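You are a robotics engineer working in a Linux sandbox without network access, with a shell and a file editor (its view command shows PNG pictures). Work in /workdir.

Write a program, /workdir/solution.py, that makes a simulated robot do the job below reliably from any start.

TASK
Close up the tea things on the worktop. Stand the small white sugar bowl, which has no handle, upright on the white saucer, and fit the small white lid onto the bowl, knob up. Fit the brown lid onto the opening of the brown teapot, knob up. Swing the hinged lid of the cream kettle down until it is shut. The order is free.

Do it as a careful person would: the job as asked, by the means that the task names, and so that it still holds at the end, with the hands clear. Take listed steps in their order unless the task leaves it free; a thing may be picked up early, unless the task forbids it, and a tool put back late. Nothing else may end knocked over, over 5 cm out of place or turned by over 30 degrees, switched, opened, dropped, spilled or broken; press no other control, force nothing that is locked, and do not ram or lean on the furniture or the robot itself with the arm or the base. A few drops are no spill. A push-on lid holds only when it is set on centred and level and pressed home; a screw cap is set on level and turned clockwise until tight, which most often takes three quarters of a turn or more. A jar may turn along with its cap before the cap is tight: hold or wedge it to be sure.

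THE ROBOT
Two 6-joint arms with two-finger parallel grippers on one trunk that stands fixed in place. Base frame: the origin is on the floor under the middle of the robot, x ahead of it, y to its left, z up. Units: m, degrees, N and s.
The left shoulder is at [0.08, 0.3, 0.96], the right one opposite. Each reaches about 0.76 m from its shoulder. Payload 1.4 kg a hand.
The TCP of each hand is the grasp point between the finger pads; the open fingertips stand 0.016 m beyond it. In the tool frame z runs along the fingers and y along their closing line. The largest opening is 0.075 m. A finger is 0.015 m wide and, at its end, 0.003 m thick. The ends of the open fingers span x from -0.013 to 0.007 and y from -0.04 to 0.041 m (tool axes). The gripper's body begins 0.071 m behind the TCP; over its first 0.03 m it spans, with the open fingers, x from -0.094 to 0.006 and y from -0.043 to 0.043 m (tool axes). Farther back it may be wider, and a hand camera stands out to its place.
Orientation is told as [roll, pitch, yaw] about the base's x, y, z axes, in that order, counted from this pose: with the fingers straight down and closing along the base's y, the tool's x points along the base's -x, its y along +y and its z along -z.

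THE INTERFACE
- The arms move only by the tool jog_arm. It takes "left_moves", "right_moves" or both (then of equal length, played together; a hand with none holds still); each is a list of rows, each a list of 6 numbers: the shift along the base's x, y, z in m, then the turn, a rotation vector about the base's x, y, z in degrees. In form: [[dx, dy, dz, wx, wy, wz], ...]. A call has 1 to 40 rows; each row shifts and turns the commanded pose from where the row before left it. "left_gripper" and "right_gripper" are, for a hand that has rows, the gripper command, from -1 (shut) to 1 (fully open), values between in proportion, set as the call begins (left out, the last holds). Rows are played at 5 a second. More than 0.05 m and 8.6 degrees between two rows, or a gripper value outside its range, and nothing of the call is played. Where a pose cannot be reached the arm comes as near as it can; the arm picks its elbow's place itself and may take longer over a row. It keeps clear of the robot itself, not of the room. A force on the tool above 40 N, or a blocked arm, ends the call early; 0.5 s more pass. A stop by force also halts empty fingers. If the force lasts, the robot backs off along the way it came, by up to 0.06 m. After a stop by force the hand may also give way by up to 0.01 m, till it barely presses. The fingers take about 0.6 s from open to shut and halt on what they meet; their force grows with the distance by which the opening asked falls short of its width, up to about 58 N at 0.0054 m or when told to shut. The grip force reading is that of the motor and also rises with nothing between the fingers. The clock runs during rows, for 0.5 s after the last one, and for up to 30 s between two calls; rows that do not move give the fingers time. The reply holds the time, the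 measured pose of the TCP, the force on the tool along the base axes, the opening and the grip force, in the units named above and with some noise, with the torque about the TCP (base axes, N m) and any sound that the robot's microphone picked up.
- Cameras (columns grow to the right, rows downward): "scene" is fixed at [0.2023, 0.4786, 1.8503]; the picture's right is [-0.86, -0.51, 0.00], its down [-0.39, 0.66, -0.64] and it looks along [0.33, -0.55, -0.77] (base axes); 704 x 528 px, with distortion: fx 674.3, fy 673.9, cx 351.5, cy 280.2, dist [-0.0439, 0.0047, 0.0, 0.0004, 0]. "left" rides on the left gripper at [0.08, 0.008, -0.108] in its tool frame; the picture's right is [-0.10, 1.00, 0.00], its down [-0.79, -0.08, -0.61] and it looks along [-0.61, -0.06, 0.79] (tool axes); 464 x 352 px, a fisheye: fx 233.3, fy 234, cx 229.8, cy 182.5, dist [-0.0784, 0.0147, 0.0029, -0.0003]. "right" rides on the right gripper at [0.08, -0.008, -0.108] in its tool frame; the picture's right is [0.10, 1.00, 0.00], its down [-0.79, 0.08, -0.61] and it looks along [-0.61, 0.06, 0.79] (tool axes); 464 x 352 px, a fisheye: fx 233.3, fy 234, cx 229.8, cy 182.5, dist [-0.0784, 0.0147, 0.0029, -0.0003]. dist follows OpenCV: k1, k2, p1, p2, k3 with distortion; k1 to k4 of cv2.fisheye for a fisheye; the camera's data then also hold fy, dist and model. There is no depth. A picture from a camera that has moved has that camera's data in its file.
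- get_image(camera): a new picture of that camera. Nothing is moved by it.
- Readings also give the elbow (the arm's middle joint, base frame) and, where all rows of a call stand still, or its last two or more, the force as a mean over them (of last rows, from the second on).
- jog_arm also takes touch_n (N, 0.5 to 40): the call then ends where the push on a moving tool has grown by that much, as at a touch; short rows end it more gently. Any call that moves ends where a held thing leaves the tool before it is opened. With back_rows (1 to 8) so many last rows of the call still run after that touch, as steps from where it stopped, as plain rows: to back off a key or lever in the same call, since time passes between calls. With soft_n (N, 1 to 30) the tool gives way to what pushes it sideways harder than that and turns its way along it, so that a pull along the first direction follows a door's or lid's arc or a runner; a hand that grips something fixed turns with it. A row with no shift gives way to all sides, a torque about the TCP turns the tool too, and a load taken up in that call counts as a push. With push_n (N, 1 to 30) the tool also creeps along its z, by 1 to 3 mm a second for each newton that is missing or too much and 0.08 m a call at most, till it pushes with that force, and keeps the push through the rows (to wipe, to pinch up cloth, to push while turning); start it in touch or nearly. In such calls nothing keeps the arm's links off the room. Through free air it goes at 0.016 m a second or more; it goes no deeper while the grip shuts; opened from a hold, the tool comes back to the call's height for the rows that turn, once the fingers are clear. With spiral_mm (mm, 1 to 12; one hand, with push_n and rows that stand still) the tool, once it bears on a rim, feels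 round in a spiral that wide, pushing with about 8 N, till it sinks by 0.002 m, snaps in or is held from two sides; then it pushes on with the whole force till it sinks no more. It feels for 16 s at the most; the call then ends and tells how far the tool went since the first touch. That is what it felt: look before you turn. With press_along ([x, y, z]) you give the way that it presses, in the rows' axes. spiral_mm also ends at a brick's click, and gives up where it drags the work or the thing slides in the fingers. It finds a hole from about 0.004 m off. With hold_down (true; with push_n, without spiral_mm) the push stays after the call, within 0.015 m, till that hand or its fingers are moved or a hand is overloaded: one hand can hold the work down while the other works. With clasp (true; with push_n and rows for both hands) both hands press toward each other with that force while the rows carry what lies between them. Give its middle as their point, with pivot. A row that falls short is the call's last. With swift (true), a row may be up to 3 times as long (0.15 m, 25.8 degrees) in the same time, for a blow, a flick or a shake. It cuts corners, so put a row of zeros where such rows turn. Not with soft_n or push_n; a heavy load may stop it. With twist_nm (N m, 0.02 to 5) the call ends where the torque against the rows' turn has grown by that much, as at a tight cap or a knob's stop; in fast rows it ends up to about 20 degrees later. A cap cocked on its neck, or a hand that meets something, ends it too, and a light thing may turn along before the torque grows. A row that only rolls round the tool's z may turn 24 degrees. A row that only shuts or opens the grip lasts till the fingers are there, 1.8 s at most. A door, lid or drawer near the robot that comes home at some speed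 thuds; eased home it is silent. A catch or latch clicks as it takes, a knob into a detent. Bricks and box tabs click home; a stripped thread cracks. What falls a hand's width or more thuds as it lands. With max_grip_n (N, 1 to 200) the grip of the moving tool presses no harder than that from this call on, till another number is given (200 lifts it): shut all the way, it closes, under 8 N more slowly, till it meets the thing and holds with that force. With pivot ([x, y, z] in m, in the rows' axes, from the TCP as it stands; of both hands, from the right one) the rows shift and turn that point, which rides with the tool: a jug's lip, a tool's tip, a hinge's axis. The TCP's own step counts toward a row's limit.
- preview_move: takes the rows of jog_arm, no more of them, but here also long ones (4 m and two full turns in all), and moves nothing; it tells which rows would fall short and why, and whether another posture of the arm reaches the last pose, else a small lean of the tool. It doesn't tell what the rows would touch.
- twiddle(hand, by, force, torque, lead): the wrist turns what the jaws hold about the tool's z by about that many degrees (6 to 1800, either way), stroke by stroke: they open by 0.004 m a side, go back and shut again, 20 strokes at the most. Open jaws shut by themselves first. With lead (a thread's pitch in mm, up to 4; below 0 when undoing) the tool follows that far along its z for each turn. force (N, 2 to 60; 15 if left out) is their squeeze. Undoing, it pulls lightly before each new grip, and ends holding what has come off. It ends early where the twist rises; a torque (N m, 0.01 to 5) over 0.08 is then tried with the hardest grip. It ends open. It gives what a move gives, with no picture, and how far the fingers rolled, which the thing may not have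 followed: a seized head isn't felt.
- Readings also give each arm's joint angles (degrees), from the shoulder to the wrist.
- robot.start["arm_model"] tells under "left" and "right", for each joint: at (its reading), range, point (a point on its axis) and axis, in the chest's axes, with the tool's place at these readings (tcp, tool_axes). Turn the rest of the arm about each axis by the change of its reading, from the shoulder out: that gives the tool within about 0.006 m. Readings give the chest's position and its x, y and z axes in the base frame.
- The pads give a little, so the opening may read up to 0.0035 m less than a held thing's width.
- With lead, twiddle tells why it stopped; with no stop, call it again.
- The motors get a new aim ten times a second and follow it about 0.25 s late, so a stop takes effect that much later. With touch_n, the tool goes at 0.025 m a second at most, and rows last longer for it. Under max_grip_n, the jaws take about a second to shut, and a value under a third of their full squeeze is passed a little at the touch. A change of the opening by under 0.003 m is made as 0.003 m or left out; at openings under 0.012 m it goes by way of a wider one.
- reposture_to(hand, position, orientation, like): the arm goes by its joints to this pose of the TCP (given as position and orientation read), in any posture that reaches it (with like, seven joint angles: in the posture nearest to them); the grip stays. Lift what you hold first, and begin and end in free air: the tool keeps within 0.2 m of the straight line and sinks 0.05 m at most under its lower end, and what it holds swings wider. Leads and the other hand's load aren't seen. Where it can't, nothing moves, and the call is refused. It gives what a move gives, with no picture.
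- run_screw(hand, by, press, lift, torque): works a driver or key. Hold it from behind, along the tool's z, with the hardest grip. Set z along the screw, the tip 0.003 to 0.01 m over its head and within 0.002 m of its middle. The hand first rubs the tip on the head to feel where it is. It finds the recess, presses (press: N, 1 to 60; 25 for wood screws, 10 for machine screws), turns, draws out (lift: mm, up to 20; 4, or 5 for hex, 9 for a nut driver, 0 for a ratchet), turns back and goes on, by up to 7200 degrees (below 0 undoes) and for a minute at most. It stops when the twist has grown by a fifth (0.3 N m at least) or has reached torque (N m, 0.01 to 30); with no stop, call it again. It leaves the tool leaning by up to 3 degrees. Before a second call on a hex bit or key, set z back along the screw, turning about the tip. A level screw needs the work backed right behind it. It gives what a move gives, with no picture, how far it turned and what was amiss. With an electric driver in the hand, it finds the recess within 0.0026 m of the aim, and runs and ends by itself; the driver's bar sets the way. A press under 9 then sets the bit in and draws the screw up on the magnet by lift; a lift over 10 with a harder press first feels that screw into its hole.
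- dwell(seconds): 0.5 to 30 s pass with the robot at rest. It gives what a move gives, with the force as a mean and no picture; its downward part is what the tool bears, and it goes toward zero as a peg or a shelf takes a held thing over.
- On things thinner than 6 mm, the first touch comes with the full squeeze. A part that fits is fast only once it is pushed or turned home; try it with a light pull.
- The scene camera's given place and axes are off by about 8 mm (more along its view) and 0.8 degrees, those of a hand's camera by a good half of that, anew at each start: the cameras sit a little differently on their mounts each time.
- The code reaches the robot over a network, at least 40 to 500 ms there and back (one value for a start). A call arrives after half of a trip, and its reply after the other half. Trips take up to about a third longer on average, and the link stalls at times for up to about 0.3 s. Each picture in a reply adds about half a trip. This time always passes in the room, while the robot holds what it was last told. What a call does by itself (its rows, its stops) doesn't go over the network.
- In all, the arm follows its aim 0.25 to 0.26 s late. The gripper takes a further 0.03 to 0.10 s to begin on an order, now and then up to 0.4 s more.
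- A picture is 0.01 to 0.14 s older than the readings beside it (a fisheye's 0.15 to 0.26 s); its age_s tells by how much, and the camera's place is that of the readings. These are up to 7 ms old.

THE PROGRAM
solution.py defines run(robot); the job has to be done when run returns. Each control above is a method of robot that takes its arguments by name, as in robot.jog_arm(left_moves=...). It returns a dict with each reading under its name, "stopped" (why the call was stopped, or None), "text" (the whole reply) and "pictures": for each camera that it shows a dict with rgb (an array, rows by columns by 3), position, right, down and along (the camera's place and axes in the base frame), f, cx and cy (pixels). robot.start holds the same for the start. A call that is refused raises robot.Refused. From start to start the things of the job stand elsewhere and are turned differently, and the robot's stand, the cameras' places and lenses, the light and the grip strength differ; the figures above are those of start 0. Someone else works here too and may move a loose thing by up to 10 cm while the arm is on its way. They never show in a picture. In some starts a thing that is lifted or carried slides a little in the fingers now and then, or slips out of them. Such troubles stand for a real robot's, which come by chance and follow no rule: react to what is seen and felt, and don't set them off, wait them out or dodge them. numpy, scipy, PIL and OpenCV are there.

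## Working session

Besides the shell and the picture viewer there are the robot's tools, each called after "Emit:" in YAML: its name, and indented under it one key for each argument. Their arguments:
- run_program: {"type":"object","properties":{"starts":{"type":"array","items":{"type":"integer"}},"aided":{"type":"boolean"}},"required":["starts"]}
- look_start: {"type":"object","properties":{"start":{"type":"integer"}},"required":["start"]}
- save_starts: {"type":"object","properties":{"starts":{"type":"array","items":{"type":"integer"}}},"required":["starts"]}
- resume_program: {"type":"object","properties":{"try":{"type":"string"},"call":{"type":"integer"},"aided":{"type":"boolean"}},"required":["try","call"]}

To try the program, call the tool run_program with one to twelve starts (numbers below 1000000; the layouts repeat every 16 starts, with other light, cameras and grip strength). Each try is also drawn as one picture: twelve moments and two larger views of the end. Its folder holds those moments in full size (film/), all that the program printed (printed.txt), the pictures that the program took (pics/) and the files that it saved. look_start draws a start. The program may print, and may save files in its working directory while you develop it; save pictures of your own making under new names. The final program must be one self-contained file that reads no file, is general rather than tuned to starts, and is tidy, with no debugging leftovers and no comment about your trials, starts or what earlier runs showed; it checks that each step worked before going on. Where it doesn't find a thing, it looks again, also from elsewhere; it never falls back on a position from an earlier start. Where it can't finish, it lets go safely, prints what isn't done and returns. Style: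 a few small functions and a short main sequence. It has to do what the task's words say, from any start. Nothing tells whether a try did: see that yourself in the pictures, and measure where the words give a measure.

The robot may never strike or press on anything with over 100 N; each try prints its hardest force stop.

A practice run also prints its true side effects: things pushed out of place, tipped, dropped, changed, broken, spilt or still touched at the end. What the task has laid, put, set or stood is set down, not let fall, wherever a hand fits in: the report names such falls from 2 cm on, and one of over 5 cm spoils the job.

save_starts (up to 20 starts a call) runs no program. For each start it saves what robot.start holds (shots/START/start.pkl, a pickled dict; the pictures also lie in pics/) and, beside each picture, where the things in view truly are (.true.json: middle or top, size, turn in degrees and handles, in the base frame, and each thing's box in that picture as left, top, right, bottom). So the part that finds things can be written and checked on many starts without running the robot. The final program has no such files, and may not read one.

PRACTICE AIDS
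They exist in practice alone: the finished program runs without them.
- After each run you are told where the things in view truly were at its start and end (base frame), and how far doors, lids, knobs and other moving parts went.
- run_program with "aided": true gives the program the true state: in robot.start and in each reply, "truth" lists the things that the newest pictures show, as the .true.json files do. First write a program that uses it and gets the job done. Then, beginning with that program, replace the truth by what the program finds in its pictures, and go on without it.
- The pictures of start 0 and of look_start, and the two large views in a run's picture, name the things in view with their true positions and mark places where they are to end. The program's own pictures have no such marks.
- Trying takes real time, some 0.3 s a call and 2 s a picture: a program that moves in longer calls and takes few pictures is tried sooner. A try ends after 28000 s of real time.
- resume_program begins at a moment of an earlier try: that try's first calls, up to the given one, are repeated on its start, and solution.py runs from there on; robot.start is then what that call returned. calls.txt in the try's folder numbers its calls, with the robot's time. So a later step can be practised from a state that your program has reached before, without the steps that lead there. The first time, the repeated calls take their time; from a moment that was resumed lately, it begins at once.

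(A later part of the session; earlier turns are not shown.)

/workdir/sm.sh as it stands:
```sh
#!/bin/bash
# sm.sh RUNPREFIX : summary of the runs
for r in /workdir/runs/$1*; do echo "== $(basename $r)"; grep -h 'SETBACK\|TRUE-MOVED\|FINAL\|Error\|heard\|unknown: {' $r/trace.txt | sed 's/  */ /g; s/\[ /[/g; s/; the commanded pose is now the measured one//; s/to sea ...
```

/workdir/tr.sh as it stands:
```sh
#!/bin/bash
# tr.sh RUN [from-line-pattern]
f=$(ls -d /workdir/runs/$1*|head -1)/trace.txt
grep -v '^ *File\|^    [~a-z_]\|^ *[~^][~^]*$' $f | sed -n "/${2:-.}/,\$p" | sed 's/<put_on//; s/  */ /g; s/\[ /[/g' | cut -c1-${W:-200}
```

Emit:
run_program:
  starts: [47,37,17,18,19,22]
  aided: true

```text
start 47: the program ran to its end; ended at 443 s after 256 calls; force stops 0; side effects: none; picture: runs/027_start47/film.png
truly, at the start (base frame, m): sugar bowl middle [0.55, 0.08, 0.942], turned 90.0 degrees; saucer middle [0.4, -0.086, 0.919], turned 5.0 degrees; sugar bowl lid middle [0.446, 0.067, 0.928], turned -4.0 degrees; teapot lid middle [0.371, -0.291, 0.93], turned -41.0 degrees; teapot middle [0.646, -0.153, 0.969], turned -161.0 degrees; kettle lid middle [0.699, 0.103, 1.166], turned to 81.8 degrees (shut 0.0, open 82.0); top pantry counter drawer middle [0.575, -0.119, 0.778], slid to 0.0 (shut 0.0, open 0.475); mug middle [0.85, -0.182, 0.957], turned 90.0 degrees; sponge middle [0.478, 0.19, 0.926]; kettle middle [0.7, 0.081, 1.008], turned 90.0 degrees; second pantry counter drawer middle [0.575, -0.119, 0.634], slid to 0.0 (shut 0.0, open 0.475)
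truly, at the end (base frame, m): sugar bowl middle [0.399, -0.088, 0.947], turned 75.0 degrees; saucer middle [0.4, -0.086, 0.919], turned 5.0 degrees; sugar bowl lid middle [0.398, -0.088, 0.991], turned -22.0 degrees; teapot lid middle [0.646, -0.154, 1.039], turned -29.0 degrees; teapot middle [0.646, -0.153, 0.969], turned -161.0 degrees; kettle lid middle [0.703, 0.052, 1.109], turned to -0.0 degrees (shut 0.0, open 82.0); sponge middle [0.478, 0.19, 0.926]
truly, parts that move: kettle lid turns from 0 (shut) to 82 (open) degrees: 81.8 at the start, -0 to 81.8 on the way, -0 at the end; top pantry counter drawer slides from 0 (shut) to 475 (open) mm: 0 at the start, 0 to 0 on the way, 0 at the end; second pantry counter drawer slides from 0 (shut) to 475 (open) mm: 0 at the start, 0 to 0 on the way, 0 at the end; kettle switch turns from 0 (shut) to 14 (open) degrees: 0 at the start, 0 to 0 on the way, 0 at the end
All done.
pics 74 cpu 28

start 37: the program ran to its end; ended at 442 s after 246 calls; force stops 0; side effects: none; picture: runs/027_start37/film.png
truly, at the start (base frame, m): sugar bowl middle [0.55, -0.02, 0.942], turned 90.0 degrees; saucer middle [0.405, -0.185, 0.919], turned 12.0 degrees; sugar bowl lid middle [0.43, -0.03, 0.928], turned 90.0 degrees; teapot lid middle [0.429, -0.471, 0.93], turned 132.0 degrees; teapot middle [0.657, -0.306, 0.969], turned 139.0 degrees; kettle lid middle [0.699, 0.003, 1.166], turned to 81.8 degrees (shut 0.0, open 82.0); sponge middle [0.478, 0.09, 0.926]
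truly, at the end (base frame, m): sugar bowl middle [0.407, -0.185, 0.947], turned 68.0 degrees; saucer middle [0.405, -0.185, 0.919], turned 12.0 degrees; sugar bowl lid middle [0.407, -0.184, 0.991], turned 72.0 degrees; teapot lid middle [0.653, -0.304, 1.039], turned 156.0 degrees; teapot middle [0.657, -0.306, 0.969], turned 140.0 degrees; kettle lid middle [0.703, -0.048, 1.109], turned to -0.0 degrees (shut 0.0, open 82.0); top pantry counter drawer middle [0.575, -0.219, 0.778], slid to 0.0 (shut 0.0, open 0.475)
truly, parts that move: kettle lid turns from 0 (shut) to 82 (open) degrees: 81.8 at the start, 0 to 81.8 on the way, -0 at the end; top pantry counter drawer slides from 0 (shut) to 475 (open) mm: 0 at the start, 0 to 0 on the way, 0 at the end; kettle switch turns from 0 (shut) to 14 (open) degrees: 0 at the start, 0 to 0 on the way, 0 at the end; second pantry counter drawer slides from 0 (shut) to 475 (open) mm: 0 at the start, 0 to 0 on the way, 0 at the end
All done.
pics 71 cpu 31

start 17: the program ran to its end; ended at 522 s after 269 calls; force stops 0; side effects: none; picture: runs/027_start17/film.png
truly, at the start (base frame, m): sugar bowl middle [0.55, 0.08, 0.942], turned 90.0 degrees; saucer middle [0.4, -0.098, 0.919], turned -28.0 degrees; sugar bowl lid middle [0.361, 0.118, 0.928], turned 98.0 degrees; teapot lid middle [0.443, -0.309, 0.93], turned 25.0 degrees; teapot middle [0.632, -0.261, 0.969], turned -71.0 degrees; kettle lid middle [0.699, 0.103, 1.166], turned to 81.8 degrees (shut 0.0, open 82.0); top pantry counter drawer middle [0.575, -0.119, 0.778], slid to 0.0 (shut 0.0, open 0.475); sponge middle [0.478, 0.19, 0.926]; mug middle [0.85, -0.182, 0.957], turned 90.0 degrees; kettle middle [0.7, 0.081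, 1.008], turned 90.0 degrees; second pantry counter drawer middle [0.575, -0.119, 0.634], slid to 0.0 (shut 0.0, open 0.475)
truly, at the end (base frame, m): sugar bowl middle [0.4, -0.099, 0.947], turned 73.0 degrees; saucer middle [0.4, -0.098, 0.919], turned -28.0 degrees; sugar bowl lid middle [0.4, -0.1, 0.991], turned 74.0 degrees; teapot lid middle [0.634, -0.265, 1.039], turned 29.0 degrees; teapot middle [0.632, -0.261, 0.969], turned -71.0 degrees; kettle lid middle [0.697, 0.054, 1.109], turned to -0.0 degrees (shut 0.0, open 82.0); sponge middle [0.478, 0.19, 0.926]
truly, parts that move: kettle lid turns from 0 (shut) to 82 (open) degrees: 81.8 at the start, 0 to 81.8 on the way, -0 at the end; top pantry counter drawer slides from 0 (shut) to 475 (open) mm: 0 at the start, 0 to 0 on the way, 0 at the end; second pantry counter drawer slides from 0 (shut) to 475 (open) mm: 0 at the start, 0 to 0 on the way, 0 at the end; kettle switch turns from 0 (shut) to 14 (open) degrees: 0 at the start, 0 to 0 on the way, 0 at the end
All done.
pics 78 cpu 30

start 18: the program ran to its end; ended at 510 s after 252 calls; force stops 0; side effects: none; picture: runs/027_start18/film.png
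truly, at the start (base frame, m): sugar bowl middle [0.562, 0.058, 0.942], turned -3.0 degrees; saucer middle [0.4, -0.072, 0.919], turned -1.0 degrees; sugar bowl lid middle [0.361, 0.067, 0.928], turned -13.0 degrees; teapot lid middle [0.393, -0.251, 0.93], turned -173.0 degrees; teapot middle [0.674, -0.196, 0.969], turned -92.0 degrees; kettle lid middle [0.699, 0.103, 1.166], turned to 81.8 degrees (shut 0.0, open 82.0); sponge middle [0.478, 0.19, 0.926]; top pantry counter drawer middle [0.575, -0.119, 0.778], slid to 0.0 (shut 0.0, open 0.475); mug middle [0.85, -0.182, 0.957], turned 90.0 degrees; kettle middle [0.7, 0.081, 1.008], turned 90.0 degrees; second pantry counter drawer middle [0.575, -0.119, 0.634], slid to 0.0 (shut 0.0, open 0.475)
truly, at the end (base frame, m): sugar bowl middle [0.4, -0.073, 0.947], turned -12.0 degrees; saucer middle [0.4, -0.072, 0.919], turned -1.0 degrees; sugar bowl lid middle [0.401, -0.073, 0.991], turned -31.0 degrees; teapot lid middle [0.675, -0.199, 1.039], turned -173.0 degrees; teapot middle [0.674, -0.196, 0.969], turned -92.0 degrees; kettle lid middle [0.699, 0.054, 1.109], turned to -0.0 degrees (shut 0.0, open 82.0); sponge middle [0.478, 0.19, 0.926]
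truly, parts that move: kettle lid turns from 0 (shut) to 82 (open) degrees: 81.8 at the start, 0 to 81.8 on the way, -0 at the end; top pantry counter drawer slides from 0 (shut) to 475 (open) mm: 0 at the start, 0 to 0 on the way, 0 at the end; second pantry counter drawer slides from 0 (shut) to 475 (open) mm: 0 at the start, 0 to 0 on the way, 0 at the end; kettle switch turns from 0 (shut) to 14 (open) degrees: 0 at the start, 0 to 0 on the way, 0 at the end
All done.
pics 73 cpu 31

start 19: the program ran to its end; ended at 530 s after 296 calls; force stops 0; side effects: none; picture: runs/027_start19/film.png
truly, at the start (base frame, m): sugar bowl middle [0.55, 0.08, 0.942], turned 90.0 degrees; saucer middle [0.401, -0.092, 0.919], turned 114.0 degrees; sugar bowl lid middle [0.371, 0.143, 0.928], turned 105.0 degrees; teapot lid middle [0.386, -0.287, 0.93], turned -63.0 degrees; teapot middle [0.615, -0.253, 0.969], turned 106.0 degrees; kettle lid middle [0.699, 0.103, 1.166], turned to 81.8 degrees (shut 0.0, open 82.0); top pantry counter drawer middle [0.575, -0.119, 0.778], slid to 0.0 (shut 0.0, open 0.475); sponge middle [0.478, 0.19, 0.926]; mug middle [0.85, -0.182, 0.957], turned 90.0 degrees; kettle middle [0.7, 0.081, 1.008], turned 90.0 degrees; second pantry counter drawer middle [0.575, -0.119, 0.634], slid to 0.0 (shut 0.0, open 0.475)
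truly, at the end (base frame, m): sugar bowl middle [0.4, -0.091, 0.947], turned 79.0 degrees; saucer middle [0.401, -0.092, 0.919], turned 114.0 degrees; sugar bowl lid middle [0.4, -0.09, 0.991], turned 82.0 degrees; teapot lid middle [0.614, -0.249, 1.039], turned -61.0 degrees; teapot middle [0.615, -0.253, 0.969], turned 106.0 degrees; kettle lid middle [0.699, 0.053, 1.109], turned to -0.0 degrees (shut 0.0, open 82.0); sponge middle [0.478, 0.19, 0.926]
truly, parts that move: kettle lid turns from 0 (shut) to 82 (open) degrees: 81.8 at the start, -0 to 81.8 on the way, -0 at the end; top pantry counter drawer slides from 0 (shut) to 475 (open) mm: 0 at the start, 0 to 0 on the way, 0 at the end; second pantry counter drawer slides from 0 (shut) to 475 (open) mm: 0 at the start, 0 to 0 on the way, 0 at the end; kettle switch turns from 0 (shut) to 14 (open) degrees: 0 at the start, 0 to 0 on the way, 0 at the end
Setback in shut_kettle: the kettle's lid has not come down
All done.
pics 85 cpu 36

start 22: the program ran to its end; ended at 508 s after 285 calls; force stops 0; side effects: none; picture: runs/027_start22/film.png
truly, at the start (base frame, m): sugar bowl middle [0.55, 0.08, 0.942], turned 90.0 degrees; saucer middle [0.42, -0.06, 0.919], turned 90.0 degrees; sugar bowl lid middle [0.406, 0.084, 0.928], turned -87.0 degrees; teapot lid middle [0.405, -0.222, 0.93], turned 170.0 degrees; teapot middle [0.652, -0.227, 0.969], turned 104.0 degrees; kettle lid middle [0.699, 0.103, 1.166], turned to 81.8 degrees (shut 0.0, open 82.0); top pantry counter drawer middle [0.575, -0.119, 0.778], slid to 0.0 (shut 0.0, open 0.475); sponge middle [0.478, 0.19, 0.926]; mug middle [0.85, -0.182, 0.957], turned 90.0 degrees; kettle middle [0.7, 0.081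, 1.008], turned 90.0 degrees; second pantry counter drawer middle [0.575, -0.119, 0.634], slid to 0.0 (shut 0.0, open 0.475)
truly, at the end (base frame, m): sugar bowl middle [0.424, -0.062, 0.947], turned 81.0 degrees; saucer middle [0.42, -0.06, 0.919], turned 90.0 degrees; sugar bowl lid middle [0.424, -0.062, 0.991], turned -100.0 degrees; teapot lid middle [0.65, -0.225, 1.039], turned 165.0 degrees; teapot middle [0.652, -0.227, 0.969], turned 104.0 degrees; kettle lid middle [0.698, 0.054, 1.109], turned to -0.0 degrees (shut 0.0, open 82.0); sponge middle [0.478, 0.19, 0.926]
truly, parts that move: kettle lid turns from 0 (shut) to 82 (open) degrees: 81.8 at the start, 0 to 81.8 on the way, -0 at the end; top pantry counter drawer slides from 0 (shut) to 475 (open) mm: 0 at the start, 0 to 0 on the way, 0 at the end; second pantry counter drawer slides from 0 (shut) to 475 (open) mm: 0 at the start, 0 to 0 on the way, 0 at the end; kettle switch turns from 0 (shut) to 14 (open) degrees: 0 at the start, 0 to 0 on the way, 0 at the end
Setback in shut_kettle: the kettle's lid has not come down
All done.
pics 82 cpu 38
```

```bash
cd /workdir; ./sm.sh 027; for s in 19 22; do echo; W=200 ./tr.sh 027_start$s tip_kettle | head -48; done
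```

```text
== 027_start17
#50 t141 l press_down<latch_kettle_lid p [682 38 1141] o [2 -80 -23] w22.7 heard: click
FINAL brown lid  [2.1 -1.8 0. ] tilt [2. -0.2] TRUE [1 -1 1] 0
FINAL sugar bowl  [-0.2 -0.7 -0. ] tilt [-0.1 0.1] TRUE [0 -1 -1] 0
FINAL white lid  [-0. -1. 0.1] tilt [0.7 0.3] TRUE [0 -1 0] 0
== 027_start18
#42 t123 l press_down<latch_kettle_lid p [698 41 1119] o [6 -79 -27] w22.8 heard: click
FINAL brown lid  [1. 0.6 0.1] tilt [-1.1 -0.1] TRUE [1 0 1] 0
FINAL sugar bowl  [-0.1 -0.5 0.1] tilt [0. 0.1] TRUE [0 -1 -1] 0
FINAL white lid  [0.7 -0.7 0.3] tilt [0.7 0.3] TRUE [1 0 0] 0
== 027_start19
!! SETBACK the kettle's lid has not come down latch_kettle_lid
#68 t177 l press_down<latch_kettle_lid p [695 36 1136] o [8 -83 -30] w22.5 stopped in row 16 (left hand): the arm was blocked heard: click stopped in 
FINAL brown lid  [0.4 0.2 0.7] tilt [1.7 0.1] TRUE [0 1 1] 0
FINAL sugar bowl  [-0.8 0.5 0.5] tilt [0. 0.3] TRUE [-1 1 -1] 0
FINAL white lid  [-0.8 0.8 -0. ] tilt [0.6 -0.3] TRUE [0 1 0] 0
== 027_start22
!! SETBACK the kettle's lid has not come down latch_kettle_lid
#67 t172 l press_down<latch_kettle_lid p [684 39 1149] o [-8 -82 -14] w22.7 heard: click
FINAL brown lid  [-0.7 -1.7 0.6] tilt [1.6 0.2] TRUE [-1 -1 1] 0
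FINAL sugar bowl  [3.5 -2. 0.3] tilt [0. 0.3] TRUE [4 -2 -1] 0
FINAL white lid  [0.8 0.1 -0.1] tilt [0.6 -0.4] TRUE [0 0 0] 0
== 027_start37
#39 t115 l press_down<latch_kettle_lid p [710 -57 1112] o [172 -84 159] w22.1 heard: click
FINAL brown lid  [0. -1.2 -0.5] tilt [-4.2 0.2] TRUE [-2 0 1] 0
FINAL sugar bowl  [1.9 0.5 0.2] tilt [-0.3 -0.1] TRUE [2 0 -1] 0
FINAL white lid  [0.4 0.9 0.3] tilt [0.3 0.4] TRUE [0 1 0] 0
== 027_start47
#43 t112 l press_down<latch_kettle_lid p [707 43 1100] o [-9 -79 -12] w21.8 stopped in row 13 (left hand): the arm was blocked heard: click stopped in
FINAL brown lid  [4.1 -0.2 0.2] tilt [0.5 -0.2] TRUE [3 0 1] 0
FINAL sugar bowl  [-1.4 -1.8 0. ] tilt [0. 0.2] TRUE [-1 -2 -1] 0
FINAL white lid  [-0.9 -0.5 0.1] tilt [0.2 -0.4] TRUE [-1 0 0] 0

#38 t103 l travel<tip_kettle_lid p [520 131 1200] o [1 -56 -21] w75.0 
#39 t103 l view<tip_kettle_lid p [520 131 1200] o [1 -56 -21] w75.0 
 look9 l tea+78,93 ket+65,77 kl+75,84 klid [90.5 81.7] [81.8] miss [5.8 -1.4 2.7] c0.0 
#41 t106 l travel<tip_kettle_lid p [592 135 1200] o [1 -67 -17] w75.0 
#42 t107 l view<tip_kettle_lid p [592 135 1200] o [1 -67 -17] w75.0 
 look10 l tea+61,93 ket+46,72>74 kl+72,83 klid [90.5 81.8] [81.8] miss [-3. -0.4 1.9] c0.1 
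#44 t109 l grip<tip_kettle_lid p [594 134 1197] o [1 -67 -17] w0.0 
#45 t112 l travel<tip_kettle_lid p [656 136 1204] o [1 -76 -16] w0.0 
#46 t119 l travel<tip_kettle_lid p [654 40 1155] o [0 -76 -22] w0.0 
#47 t122 l travel<tip_kettle_lid p [598 37 1148] o [1 -64 -26] w0.0 
#48 t124 l grip<latch_kettle_lid p [597 37 1150] o [1 -64 -26] w50.1 
#49 t127 l travel<latch_kettle_lid p [620 71 1169] o [1 -80 -22] w50.1 
#50 t128 l view<latch_kettle_lid p [620 71 1169] o [1 -80 -22] w50.1 
 look11 l tea+48,88 ket+45,60>60 kl+75,68>67 klid [88.6 3.3] [2.9] miss [0.8 -1.2 -8. ] c0.0 
#52 t133 l nudge<latch_kettle_lid p [651 62 1181] o [-1 -83 -20] w50.1 
#53 t133 l view<latch_kettle_lid p [651 62 1181] o [-1 -83 -20] w50.1 
 look12 l ket-34,40>40 kl+70,71 klid [87.6 3.1] [2.9] miss [-3.2 4.3 17. ] c0.1 
#55 t136 l nudge<latch_kettle_lid p [655 59 1168] o [-2 -82 -19] w50.1 
#56 t137 l view<latch_kettle_lid p [655 59 1168] o [-2 -82 -19] w50.1 
 look13 l ket+32,57>51 kl+73,84 klid [86.7 3.1] [2.9] miss [-0.2 3. 4.4] c0.1 
#58 t140 l nudge<latch_kettle_lid p [674 50 1154] o [-2 -82 -19] w50.1 
#59 t141 l view<latch_kettle_lid p [674 50 1154] o [-2 -82 -19] w50.1 
 look14 l ket+30,57>58 kl+53,77 klid [86. 3.] [2.9] miss [0.2 3.1 1.5] c0.1 
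#61 t145 l nudge<latch_kettle_lid p [690 41 1145] o [-1 -81 -20] w50.1 
#62 t147 l grip<latch_kettle_lid p [690 38 1142] o [-1 -81 -20] w22.5 
#63 t152 l press_down<latch_kettle_lid p [690 39 1142] o [-1 -81 -20] w22.5 
#64 t157 l press_down<latch_kettle_lid p [690 39 1143] o [-2 -82 -20] w22.5 
#65 t163 l press_down<latch_kettle_lid p [690 38 1142] o [-3 -81 -18] w22.5 
#66 t168 l press_down<latch_kettle_lid p [690 40 1142] o [-2 -81 -19] w22.5 
#67 t173 l press_down<latch_kettle_lid p [690 39 1142] o [-2 -81 -20] w22.5 
#68 t177 l press_down<latch_kettle_lid p [695 36 1136] o [8 -83 -30] w22.5 stopped in row 16 (left hand): the arm was blocked; the commanded pose is now the measured one heard: click stopped in row 16
#69 t178 l press_down<latch_kettle_lid p [690 39 1138] o [5 -80 -27] w22.5 
#70 t180 l grip<latch_kettle_lid p [688 38 1134] o [2 -79 -25] w50.6 
#71 t185 l travel<latch_kettle_lid p [613 70 1147] o [1 -75 -23] w50.6 
#72 t186 l grip<withdraw p [613 70 1147] o [1 -75 -23] w50.6 
#73 t195 l travel<withdraw p [235 501 1072] o [1 -30 48] w50.6 
#74 t196 l grip<withdraw p [235 502 1071] o [1 -30 48] w74.5 
 look15 s sau+94,97 sug+83,89 whi+81,93 tea+73,72>73 bro+79,80 ket+67,83 kl+72,56 
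#76 t201 l travel<survey p [330 205 1096] o [1 -31 -19] w74.5 
#77 t202 l view<survey p [330 205 1096] o [1 -31 -19] w74.5 
 look16 l sau+91,97 sug+73,84 whi+85,93 tea+58,98 bro+88,87 ket+54,74>72 kl+60,47 miss [-2.7 5.1 -4.2] c0.0 
#79 t207 l travel<survey p [240 501 1079] o [1 -33 47] w74.5 
#80 t209 r travel<survey p [334 -240 1100] o [0 -31 13] w75.0 
#81 t210 r view<survey p [334 -240 1100] o [0 -31 13] w75.0 
 look17 r sau+94,94 sug+66,85 whi+89,88 tea+68,81 bro+63,79 ket+42,80 miss [2.6 -0.9 -1.5] c0.1 
#83 t213 r travel<survey p [302 -309 1102] o [-1 -31 -2] w75.0 
 SURVEYED done: ['kettle lid'] unknown: set()
#84 t216 r travel<pick_up p [332 -238 1102] o [0 -31 13] w75.0 

#38 t102 l travel<tip_kettle_lid p [517 132 1212] o [-2 -58 -17] w74.9 
#39 t103 l view<tip_kettle_lid p [517 132 1212] o [-2 -58 -17] w74.9 
 look9 l tea+77,81 ket+64,73>74 kl+79,86 klid [90.6 81.6] [81.8] miss [3.3 0.6 9.2] c0.0 
#41 t106 l travel<tip_kettle_lid p [591 133 1206] o [-4 -66 -12] w74.9 
#42 t106 l view<tip_kettle_lid p [591 133 1206] o [-4 -66 -12] w74.9 
 look10 l tea+77,88 ket+48,73>74 kl+76,85 klid [90.7 81.8] [81.8] miss [-2.3 -1.4 1.5] c0.0 
#44 t109 l grip<tip_kettle_lid p [592 133 1207] o [-4 -67 -12] w0.0 
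#45 t111 l travel<tip_kettle_lid p [653 136 1201] o [-9 -76 -5] w0.0 
#46 t119 l travel<tip_kettle_lid p [653 37 1153] o [-8 -76 -14] w0.0 
#47 t122 l travel<tip_kettle_lid p [593 37 1162] o [-4 -66 -20] w0.0 
#48 t124 l grip<latch_kettle_lid p [592 36 1162] o [-4 -66 -20] w50.0 
#49 t126 l travel<latch_kettle_lid p [618 73 1179] o [-16 -82 -5] w50.0 
#50 t127 l view<latch_kettle_lid p [618 73 1179] o [-16 -82 -5] w50.0 
 look11 l tea+71,92 ket+44,51>51 kl+75,69>72 klid [89. 3.2] [2.9] miss [2.1 1.2 -4.7] c0.0 
#52 t132 l nudge<latch_kettle_lid p [647 60 1186] o [-23 -84 2] w50.0 
#53 t132 l view<latch_kettle_lid p [647 60 1186] o [-23 -84 2] w50.0 
 look12 l tea+39,71>74 ket-35,41>36 kl+71,71 klid [87.9 3.1] [2.9] miss [-4. 4.3 14.4] c0.0 
#55 t135 l nudge<latch_kettle_lid p [651 57 1174] o [-19 -83 -2] w50.0 
#56 t136 l view<latch_kettle_lid p [651 57 1174] o [-19 -83 -2] w50.0 
 look13 l tea+43,80 ket+31,51>40 kl+69,87 klid [86.7 3. ] [2.9] miss [-0.6 3.1 3.9] c0.0 
#58 t139 l nudge<latch_kettle_lid p [670 47 1161] o [-20 -83 -2] w50.0 
#59 t140 l view<latch_kettle_lid p [670 47 1161] o [-20 -83 -2] w50.0 
 look14 l tea+40,76 ket+29,54>0 kl+53,82 klid [85.3 2.9] [2.9] miss [-1.2 1.8 2.2] c0.0 
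#61 t144 l nudge<latch_kettle_lid p [685 39 1152] o [-18 -82 -3] w50.0 
#62 t145 l grip<latch_kettle_lid p [685 38 1151] o [-17 -82 -4] w22.7 
#63 t150 l press_down<latch_kettle_lid p [684 39 1152] o [-18 -82 -3] w22.7 
#64 t156 l press_down<latch_kettle_lid p [684 39 1152] o [-17 -82 -4] w22.7 
#65 t161 l press_down<latch_kettle_lid p [684 39 1152] o [-17 -82 -4] w22.7 
#66 t166 l press_down<latch_kettle_lid p [684 39 1152] o [-17 -82 -4] w22.7 
#67 t172 l press_down<latch_kettle_lid p [684 39 1149] o [-8 -82 -14] w22.7 heard: click
#68 t173 l grip<latch_kettle_lid p [684 40 1149] o [-12 -82 -9] w49.7 
#69 t178 l travel<latch_kettle_lid p [614 70 1182] o [-13 -82 -8] w49.7 
#70 t180 l grip<withdraw p [613 70 1182] o [-13 -82 -8] w49.7 
#71 t188 l travel<withdraw p [241 503 1085] o [0 -34 51] w49.7 
#72 t190 l grip<withdraw p [241 504 1085] o [0 -34 51] w74.5 
 look15 s sau+95,98 sug+85,94 whi+85,93 tea+69,69>69 bro+76,84 ket+69,79 kl+65,66 
#74 t194 l travel<survey p [336 198 1103] o [0 -34 -17] w74.5 
#75 t195 l view<survey p [336 198 1103] o [0 -34 -17] w74.5 
 look16 l sau+88,94 sug+69,83 whi+86,93 tea+40,71>73 bro+84,86 ket+51,67>67 kl+76,72 miss [0.3 1.4 -1.2] c0.1 
#77 t200 l travel<survey p [244 501 1083] o [0 -34 50] w74.5 
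#78 t203 r travel<survey p [334 -238 1102] o [0 -32 12] w74.9 
#79 t203 r view<survey p [334 -238 1102] o [0 -32 12] w74.9 
 look17 r sau+93,94 sug+65,82 whi+88,85 tea+72,84 bro+68,65>65 ket+50,76 miss [1. 1.3 0.3] c0.0 
#81 t206 r travel<survey p [303 -311 1101] o [-1 -31 -3] w74.9 
 SURVEYED done: ['kettle lid'] unknown: set()
#82 t209 r travel<pick_up p [333 -239 1101] o [0 -31 12] w74.9 
#83 t211 r grip<pick_up p [333 -239 1101] o [0 -31 12] w45.1 
#84 t212 r view<follow p [333 -239 1101] o [0 -31 12] w45.1 
```

```bash
cd /workdir && for s in 19 22 17 18; do echo; grep -v 'view<' runs/027_start$s/trace.txt | sed 's/  */ /g; s/\[ /[/g' | awk '/tip_kettle/{f=1} f{print} /SURVEYED/&&f{exit} /nudge<latch/{exit}' | cut -c1-190; done
```

```text
#38 t103 l travel<tip_kettle_lid p [520 131 1200] o [1 -56 -21] w75.0 
 look9 l tea+78,93 ket+65,77 kl+75,84 klid [90.5 81.7] [81.8] miss [5.8 -1.4 2.7] c0.0 
#41 t106 l travel<tip_kettle_lid p [592 135 1200] o [1 -67 -17] w75.0 
 look10 l tea+61,93 ket+46,72>74 kl+72,83 klid [90.5 81.8] [81.8] miss [-3. -0.4 1.9] c0.1 
#44 t109 l grip<tip_kettle_lid p [594 134 1197] o [1 -67 -17] w0.0 
#45 t112 l travel<tip_kettle_lid p [656 136 1204] o [1 -76 -16] w0.0 
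#46 t119 l travel<tip_kettle_lid p [654 40 1155] o [0 -76 -22] w0.0 
#47 t122 l travel<tip_kettle_lid p [598 37 1148] o [1 -64 -26] w0.0 
#48 t124 l grip<latch_kettle_lid p [597 37 1150] o [1 -64 -26] w50.1 
#49 t127 l travel<latch_kettle_lid p [620 71 1169] o [1 -80 -22] w50.1 
 look11 l tea+48,88 ket+45,60>60 kl+75,68>67 klid [88.6 3.3] [2.9] miss [0.8 -1.2 -8. ] c0.0 
#52 t133 l nudge<latch_kettle_lid p [651 62 1181] o [-1 -83 -20] w50.1 

#38 t102 l travel<tip_kettle_lid p [517 132 1212] o [-2 -58 -17] w74.9 
 look9 l tea+77,81 ket+64,73>74 kl+79,86 klid [90.6 81.6] [81.8] miss [3.3 0.6 9.2] c0.0 
#41 t106 l travel<tip_kettle_lid p [591 133 1206] o [-4 -66 -12] w74.9 
 look10 l tea+77,88 ket+48,73>74 kl+76,85 klid [90.7 81.8] [81.8] miss [-2.3 -1.4 1.5] c0.0 
#44 t109 l grip<tip_kettle_lid p [592 133 1207] o [-4 -67 -12] w0.0 
#45 t111 l travel<tip_kettle_lid p [653 136 1201] o [-9 -76 -5] w0.0 
#46 t119 l travel<tip_kettle_lid p [653 37 1153] o [-8 -76 -14] w0.0 
#47 t122 l travel<tip_kettle_lid p [593 37 1162] o [-4 -66 -20] w0.0 
#48 t124 l grip<latch_kettle_lid p [592 36 1162] o [-4 -66 -20] w50.0 
#49 t126 l travel<latch_kettle_lid p [618 73 1179] o [-16 -82 -5] w50.0 
 look11 l tea+71,92 ket+44,51>51 kl+75,69>72 klid [89. 3.2] [2.9] miss [2.1 1.2 -4.7] c0.0 
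#52 t132 l nudge<latch_kettle_lid p [647 60 1186] o [-23 -84 2] w50.0 

#21 t63 l travel<tip_kettle_lid p [516 131 1203] o [2 -56 -21] w75.0 
 look5 l tea+75,92 ket+64,72>73 kl+68,83 klid [90.9 81.8] [81.8] miss [3.8 -0.7 5. ] c0.0 
#24 t68 l travel<tip_kettle_lid p [593 130 1200] o [1 -66 -17] w75.0 
 look6 l tea+70,92 ket+47,69>71 kl+66,85 klid [91. 81.9] [81.8] miss [0.2 -3.4 0.7] c0.1 
#27 t71 l grip<tip_kettle_lid p [593 131 1201] o [1 -66 -17] w0.0 
#28 t74 l travel<tip_kettle_lid p [649 134 1200] o [0 -75 -15] w0.0 
#29 t82 l travel<tip_kettle_lid p [653 36 1153] o [0 -74 -22] w0.0 
#30 t85 l travel<tip_kettle_lid p [595 33 1145] o [0 -64 -25] w0.0 
#31 t88 l grip<latch_kettle_lid p [596 34 1145] o [0 -64 -25] w49.6 
#32 t91 l travel<latch_kettle_lid p [620 73 1174] o [-1 -81 -20] w49.6 
 look7 l tea+49,96 ket+36,70>70 kl+70,66>66 klid [89.3 3.2] [2.9] miss [2.5 2.2 -4.3] c0.1 
#35 t97 l nudge<latch_kettle_lid p [648 58 1179] o [-3 -83 -18] w49.6 

#13 t43 l travel<tip_kettle_lid p [522 144 1183] o [2 -52 -21] w74.9 
 look3 l sug+33,54>53 tea+71,78 ket+61,71>70 kl+65,83 klid [90.2 82. ] [81.8] miss [4.5 1.2 2.7] c0.0 
#16 t47 l travel<tip_kettle_lid p [599 142 1173] o [3 -62 -18] w74.9 
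 look4 l tea+64,76 ket+48,72>71 kl+59,84 klid [90.3 82.1] [81.8] miss [2.2 1.2 -6.5] c0.1 
#19 t51 l grip<tip_kettle_lid p [599 143 1174] o [3 -62 -18] w0.0 
#20 t54 l travel<tip_kettle_lid p [662 140 1186] o [3 -74 -17] w0.0 
#21 t62 l travel<tip_kettle_lid p [661 42 1129] o [3 -73 -25] w0.0 
#22 t65 l travel<tip_kettle_lid p [603 42 1129] o [3 -63 -27] w0.0 
#23 t68 l grip<latch_kettle_lid p [602 43 1131] o [2 -63 -27] w50.2 
#24 t71 l travel<latch_kettle_lid p [628 76 1153] o [3 -79 -24] w50.2 
 look5 l tea+60,83 ket+31,56>65 kl+63,90 klid [89. 2.7] [2.9] miss [0.7 1. -1.4] c0.0 
#27 t77 l nudge<latch_kettle_lid p [661 62 1153] o [4 -81 -24] w50.2 
```

```bash
cd /workdir && for s in 19 22; do echo; grep -v 'view<' runs/027_start$s/trace.txt | sed 's/  */ /g; s/\[ /[/g' | awk '/tip_kettle/{exit} {print}' | cut -c1-230; done; grep -h "SEARCH . kettle lid" runs/02[3-7]*/trace.txt | cut -c1-200
```

```text
#1 t4 l travel<rise p [241 500 1079] o [0 -32 48] w75.0 
#2 t7 r travel<rise p [301 -311 1099] o [0 -32 -2] w75.0 
 look0 s 
 SEARCH 1 saucer True [([93], [401, -102, 910]), ([91], [418, -104, 910]), ([23], [591, 78, 910]), ([22], [578, 57, 910])]
 SEARCH 1 sugar bowl True [([73], [559, 63, 910]), ([72], [546, 77, 910]), ([72], [546, 64, 910]), ([16], [395, -99, 914])]
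 SEARCH 1 white lid True [([76], [379, 119, 910]), ([76], [379, 129, 910]), ([44], [559, 63, 968]), ([16], [498, 148, 910])]
 SEARCH 1 teapot True [([55], [626, -290, 910]), ([54], [626, -276, 910]), ([52], [612, -275, 910])]
 SEARCH 1 brown lid True [([64], [394, -316, 910]), ([61], [394, -328, 910]), ([29], [626, -289, 1018]), ([0], [640, -370, 910])]
 SEARCH 1 kettle True [([42], [710, 24, 910]), ([41], [701, 24, 910]), ([13], [741, -15, 910]), ([13], [347, 27, 910])]
#4 t14 l travel<survey p [328 203 1097] o [0 -31 -20] w75.0 
 look1 l sau+96,85 sug+70,86 whi+84,87 tea+53,87 bro+86,87 ket+51,66>66 miss [0.5 -4.2 -4.1] c0.0 
#7 t20 l travel<survey p [232 496 1079] o [1 -33 47] w75.0 
#8 t23 r travel<survey p [331 -240 1100] o [0 -32 12] w75.0 
 look2 r sau+94,94 sug+67,84 whi+88,88 tea+69,82 bro+65,76 ket+46,80 miss [1.4 -1.5 -1.4] c0.1 
#11 t26 r travel<survey p [298 -308 1100] o [-1 -31 -2] w75.0 
 SEARCH 3 kettle lid True [([30, 16, 0], [99, 4]), ([26, 18, 0], [88, 2]), ([15, 11, 0], [110, 25]), ([14, 10, 0], [100, 25])]
 SURVEYED done: [] unknown: set()
#12 t32 l travel p [330 203 1102] o [1 -32 -20] w75.0 
#13 t34 l grip<latch_kettle_lid p [331 203 1102] o [1 -32 -20] w49.9 
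#14 t39 l travel<latch_kettle_lid p [617 73 1185] o [4 -82 -25] w49.9 
 look3 l tea+39,72>70 ket-39,28>32 kl-23,24>0 klid [99.2 3.9] [81.8] miss [-1. 1.7 4. ] c0.1 
!! SETBACK the kettle's lid has not come down latch_kettle_lid
#17 t42 l grip<withdraw p [617 73 1185] o [4 -82 -25] w49.9 
#18 t51 l travel<withdraw p [237 499 1078] o [1 -32 48] w49.9 
#19 t53 l grip<withdraw p [237 500 1078] o [1 -32 48] w75.0 
 look4 s sau+94,99 sug+83,88 whi+81,93 tea+74,70>70 bro+79,79 ket+63,68>67 
#21 t58 l travel<survey p [331 205 1101] o [1 -32 -20] w75.0 
 look5 l sau+95,98 sug+69,83 whi+85,92 tea+58,97 bro+82,88 ket+51,71>71 miss [-0.5 3.2 0. ] c0.1 
#24 t64 l travel<survey p [239 499 1080] o [1 -33 47] w75.0 
#25 t66 r travel<survey p [331 -237 1102] o [0 -31 13] w75.0 
 look6 r sau+96,95 sug+64,85 whi+89,86 tea+69,78 bro+62,81 ket+43,77 miss [1.5 1.8 1.1] c0.0 
#28 t69 r travel<survey p [300 -310 1101] o [-1 -31 -2] w75.0 
 SEARCH 3 kettle lid False [([26, 17, 0], [129, 3]), ([25, 15, 0], [142, 3]), ([23, 9, 0], [71, 6]), ([28, 2, 0], [3, 67])]
#29 t76 l travel<survey p [403 164 1174] o [1 -59 -22] w75.0 
 look7 l sau+90,98 sug+80,97 tea+80,91 bro+85,78 ket+50,73>73 miss [1.5 3.3 1. ] c0.1 
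#32 t83 l travel<survey p [237 499 1079] o [1 -32 48] w75.0 
#33 t86 r travel<survey p [400 -178 1170] o [0 -57 19] w75.0 
 look8 r sug+73,87 whi+57,88 tea+72,88 ket+58,79 miss [-1.9 -0.6 -0.7] c0.0 
#36 t91 r travel<survey p [302 -309 1102] o [-1 -31 -2] w75.0 
 SEARCH 5 kettle lid True [([73, 68, 26], [90, 82]), ([73, 68, 26], [90, 82]), ([73, 68, 26], [90, 82]), ([73, 67, 26], [90, 81])]
 SURVEYED done: [] unknown: set()
#37 t99 l travel p [333 205 1101] o [1 -32 -20] w75.0 

#1 t4 l travel<rise p [241 500 1076] o [0 -32 48] w74.9 
#2 t7 r travel<rise p [302 -311 1099] o [0 -32 -2] w74.9 
 look0 s 
 SEARCH 1 saucer True [([93], [415, -54, 910]), ([92], [417, -78, 910]), ([88], [439, -79, 910]), ([19], [684, 34, 910])]
 SEARCH 1 sugar bowl True [([81], [541, 76, 910]), ([81], [559, 76, 910]), ([80], [542, 92, 910]), ([21], [384, 121, 910])]
 SEARCH 1 white lid True [([79], [410, 74, 910]), ([79], [410, 88, 910]), ([79], [424, 74, 910]), ([47], [559, 76, 968])]
 SEARCH 1 teapot True [([50], [654, -237, 910]), ([50], [669, -237, 910]), ([13], [660, -202, 910])]
 SEARCH 1 brown lid True [([66], [418, -233, 910]), ([66], [431, -232, 910]), ([24], [668, -237, 1018]), ([0], [640, -370, 910])]
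 SEARCH 1 kettle True [([42], [716, 41, 910]), ([42], [726, 41, 910]), ([42], [727, 52, 910]), ([13], [848, -70, 910])]
#4 t15 l travel<survey p [329 200 1099] o [0 -31 -20] w74.9 
 look1 l sau+93,92 sug+69,84 whi+86,92 bro+88,86 ket+51,60>60 miss [-0. -2.7 -5.6] c0.0 
#7 t20 l travel<survey p [234 497 1081] o [0 -34 49] w74.9 
#8 t23 r travel<survey p [330 -240 1097] o [0 -32 12] w74.9 
 look2 r sau+92,93 sug+65,78 whi+89,86 tea+72,86 bro+74,69>69 ket+49,76 miss [0.2 0.2 -5.1] c0.1 
#11 t26 r travel<survey p [298 -311 1102] o [-1 -32 -3] w74.9 
 SEARCH 3 kettle lid True [([33, 23, 0], [109, -3]), ([35, 18, 0], [101, -4]), ([27, 18, 0], [119, 9]), ([16, 11, 0], [110, 25])]
 SURVEYED done: [] unknown: set()
#12 t32 l travel p [334 202 1105] o [-1 -34 -17] w74.9 
#13 t34 l grip<latch_kettle_lid p [335 201 1105] o [0 -34 -18] w50.0 
#14 t39 l travel<latch_kettle_lid p [618 68 1187] o [-16 -83 -6] w50.0 
 look3 l tea+64,91 ket-39,22>24 kl-10,0>0 klid [108.6 -3.4] [81.8] miss [-0.5 -0.5 8.2] c0.0 
!! SETBACK the kettle's lid has not come down latch_kettle_lid
#17 t42 l grip<withdraw p [618 68 1187] o [-16 -83 -6] w50.0 
#18 t50 l travel<withdraw p [242 500 1079] o [0 -34 50] w50.0 
#19 t52 l grip<withdraw p [242 501 1078] o [0 -34 50] w74.9 
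 look4 s sau+95,98 sug+86,95 whi+85,93 tea+70,67>68 bro+76,86 ket+64,65>65 
#21 t57 l travel<survey p [335 200 1104] o [0 -34 -18] w74.9 
 look5 l sau+90,97 sug+73,83 whi+87,93 tea+43,68>70 bro+88,87 ket+52,69>68 miss [1. 2.2 -0.6] c0.0 
#24 t63 l travel<survey p [243 501 1082] o [0 -34 50] w74.9 
#25 t65 r travel<survey p [332 -239 1102] o [-1 -32 12] w74.9 
 look6 r sau+95,96 sug+66,83 whi+89,86 tea+66,85 bro+67,70>70 ket+50,75>75 miss [0.5 0.4 -0.5] c0.1 
#28 t69 r travel<survey p [302 -311 1102] o [-1 -32 -3] w74.9 
 SEARCH 3 kettle lid False [([32, 10, 0], [47, 80]), ([32, 5, 0], [50, 72]), ([28, 7, 0], [120, 6]), ([29, 6, 0], [49, 79])]
#29 t76 l travel<survey p [403 160 1180] o [-3 -60 -18] w74.9 
 look7 l sau+96,98 sug+82,90 tea+77,85 bro+85,74>75 ket+52,74>74 miss [1.9 1.7 1.2] c0.1 
#32 t82 l travel<survey p [242 501 1082] o [0 -34 50] w74.9 
#33 t86 r travel<survey p [402 -177 1173] o [0 -58 18] w74.9 
 look8 r sau+54,80 sug+69,83 whi+87,85 tea+66,80 ket+60,79 miss [-0.3 1.1 1.1] c0.1 
#36 t90 r travel<survey p [301 -312 1102] o [-1 -31 -3] w74.9 
 SEARCH 5 kettle lid True [([78, 70, 29], [91, 81]), ([78, 70, 29], [90, 82]), ([75, 62, 32], [89, 81]), ([77, 64, 28], [91, 82])]
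 SURVEYED done: [] unknown: set()
#37 t98 l travel p [334 201 1104] o [0 -34 -18] w74.9 
   SEARCH 3 kettle lid True [([32, 27, 0], [89, 81]), ([32, 27, 0], [90, 82]), ([32, 27, 0], [90, 82]), ([49, 5, 0], [55, 74])]
   SEARCH 3 kettle lid True [([37, 25, 0], [90, 81]), ([36, 26, 0], [91, 82]), ([52, 4, 0], [57, 77]), ([51, 5, 0], [57, 78])]
   SEARCH 3 kettle lid False [([27, 26, 0], [91, 82]), ([26, 26, 0], [91, 82]), ([43, 4, 0], [54, 77]), ([42, 4, 0], [55, 75])]
   SEARCH 5 kettle lid True [([72, 72, 27], [91, 82]), ([72, 71, 26], [91, 82]), ([71, 71, 27], [91, 82]), ([71, 71, 27], [91, 82])]
   SEARCH 3 kettle lid False [([40, 0, 0], [89, 83]), ([40, 0, 0], [89, 82]), ([40, 0, 0], [89, 83]), ([40, 0, 0], [89, 83])]
   SEARCH 5 kettle lid True [([72, 61, 35], [90, 82]), ([72, 60, 35], [90, 82]), ([73, 59, 35], [90, 82]), ([70, 55, 38], [89, 82])]
   SEARCH 3 kettle lid False [([42, 0, 0], [90, 82]), ([41, 0, 0], [89, 82]), ([16, 3, 0], [80, 2]), ([16, 3, 0], [70, 2])]
   SEARCH 5 kettle lid True [([79, 74, 41], [90, 82]), ([79, 73, 42], [90, 82]), ([79, 73, 41], [90, 82]), ([79, 73, 41], [90, 82])]
   SEARCH 3 kettle lid False [([29, 3, 0], [90, 83]), ([28, 3, 0], [89, 82]), ([28, 3, 0], [89, 82]), ([28, 3, 0], [91, 84])]
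   SEARCH 5 kettle lid True [([78, 60, 24], [91, 82]), ([77, 59, 25], [91, 82]), ([77, 59, 24], [91, 82]), ([77, 59, 24], [91, 82])]
   SEARCH 3 kettle lid False [([32, 5, 0], [52, 77]), ([25, 11, 0], [91, 82]), ([30, 5, 0], [53, 74]), ([27, 4, 0], [53, 71])]
   SEARCH 5 kettle lid True [([59, 57, 24], [91, 82]), ([58, 57, 23], [91, 82]), ([57, 57, 24], [91, 82]), ([57, 57, 24], [91, 82])]
   SEARCH 3 kettle lid True [([39, 28, 0], [88, 80]), ([40, 27, 0], [88, 80]), ([39, 28, 0], [88, 81]), ([39, 28, 0], [88, 81])]
   SEARCH 3 kettle lid True [([77, 30, 0], [90, 82]), ([77, 29, 0], [91, 82]), ([77, 29, 0], [91, 82]), ([59, 8, 0], [56, 78])]
   SEARCH 3 kettle lid True [([66, 45, 0], [84, 3]), ([68, 41, 0], [74, 3]), ([42, 18, 0], [139, 5]), ([36, 10, 1], [169, 6])]
   SEARCH 3 kettle lid False [([38, 5, 0], [88, 81]), ([36, 6, 0], [89, 82]), ([17, 10, 0], [154, -6]), ([18, 9, 0], [168, -6])]
   SEARCH 5 kettle lid True [([72, 68, 31], [90, 82]), ([71, 68, 31], [90, 82]), ([71, 68, 31], [90, 82]), ([70, 68, 31], [90, 82])]
   SEARCH 3 kettle lid False [([43, 0, 0], [90, 82]), ([41, 0, 0], [89, 82]), ([18, 0, 0], [130, 2]), ([17, 0, 0], [90, 2])]
   SEARCH 5 kettle lid True [([78, 68, 41], [90, 82]), ([78, 68, 41], [90, 82]), ([77, 68, 41], [90, 82]), ([77, 68, 41], [90, 82])]
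   SEARCH 3 kettle lid True [([49, 32, 0], [90, 81]), ([48, 32, 0], [90, 81]), ([47, 33, 0], [89, 81]), ([55, 8, 0], [58, 79])]
   SEARCH 3 kettle lid True [([39, 18, 0], [90, 82]), ([40, 14, 0], [47, 73]), ([42, 10, 0], [47, 79]), ([39, 11, 0], [49, 75])]
   SEARCH 3 kettle lid True [([67, 24, 10], [89, 81]), ([66, 25, 10], [89, 82]), ([67, 24, 10], [89, 81]), ([66, 25, 10], [89, 82])]
   SEARCH 3 kettle lid False [([29, 0, 0], [90, 83]), ([28, 0, 0], [89, 83]), ([15, 7, 0], [100, 2]), ([14, 7, 0], [110, 2])]
   SEARCH 5 kettle lid True [([74, 70, 27], [90, 82]), ([74, 70, 27], [90, 82]), ([74, 70, 27], [90, 82]), ([73, 70, 27], [90, 82])]
   SEARCH 3 kettle lid False [([27, 0, 0], [108, 5]), ([25, 0, 0], [89, 81]), ([23, 0, 0], [110, 12]), ([22, 0, 0], [119, 12])]
   SEARCH 5 kettle lid True [([74, 63, 25], [90, 82]), ([74, 63, 24], [90, 82]), ([74, 63, 24], [90, 82]), ([74, 62, 25], [90, 82])]
   SEARCH 3 kettle lid True [([38, 32, 0], [91, 82]), ([38, 32, 0], [90, 82]), ([38, 31, 0], [91, 82]), ([36, 31, 0], [90, 81])]
   SEARCH 3 kettle lid False [([33, 7, 0], [88, 83]), ([20, 15, 0], [51, 81]), ([26, 3, 0], [110, 6]), ([26, 3, 0], [120, 5])]
   SEARCH 5 kettle lid True [([71, 46, 28], [91, 82]), ([70, 46, 28], [91, 82]), ([69, 46, 28], [91, 82]), ([70, 46, 27], [91, 82])]
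   SEARCH 3 kettle lid True [([39, 35, 0], [90, 82]), ([39, 34, 0], [90, 82]), ([39, 34, 0], [90, 83]), ([51, 3, 0], [57, 78])]
   SEARCH 3 kettle lid True [([30, 16, 0], [99, 4]), ([26, 18, 0], [88, 2]), ([15, 11, 0], [110, 25]), ([14, 10, 0], [100, 25])]
   SEARCH 3 kettle lid False [([26, 17, 0], [129, 3]), ([25, 15, 0], [142, 3]), ([23, 9, 0], [71, 6]), ([28, 2, 0], [3, 67])]
   SEARCH 5 kettle lid True [([73, 68, 26], [90, 82]), ([73, 68, 26], [90, 82]), ([73, 68, 26], [90, 82]), ([73, 67, 26], [90, 81])]
   SEARCH 3 kettle lid True [([33, 23, 0], [109, -3]), ([35, 18, 0], [101, -4]), ([27, 18, 0], [119, 9]), ([16, 11, 0], [110, 25])]
   SEARCH 3 kettle lid False [([32, 10, 0], [47, 80]), ([32, 5, 0], [50, 72]), ([28, 7, 0], [120, 6]), ([29, 6, 0], [49, 79])]
   SEARCH 5 kettle lid True [([78, 70, 29], [91, 81]), ([78, 70, 29], [90, 82]), ([75, 62, 32], [89, 81]), ([77, 64, 28], [91, 82])]
   SEARCH 3 kettle lid True [([63, 34, 16], [89, 81]), ([63, 34, 16], [89, 81]), ([63, 34, 16], [89, 82]), ([63, 34, 16], [89, 81])]
   SEARCH 3 kettle lid True [([75, 35, 0], [91, 82]), ([75, 34, 0], [91, 82]), ([74, 34, 0], [91, 82]), ([74, 34, 0], [91, 82])]
```

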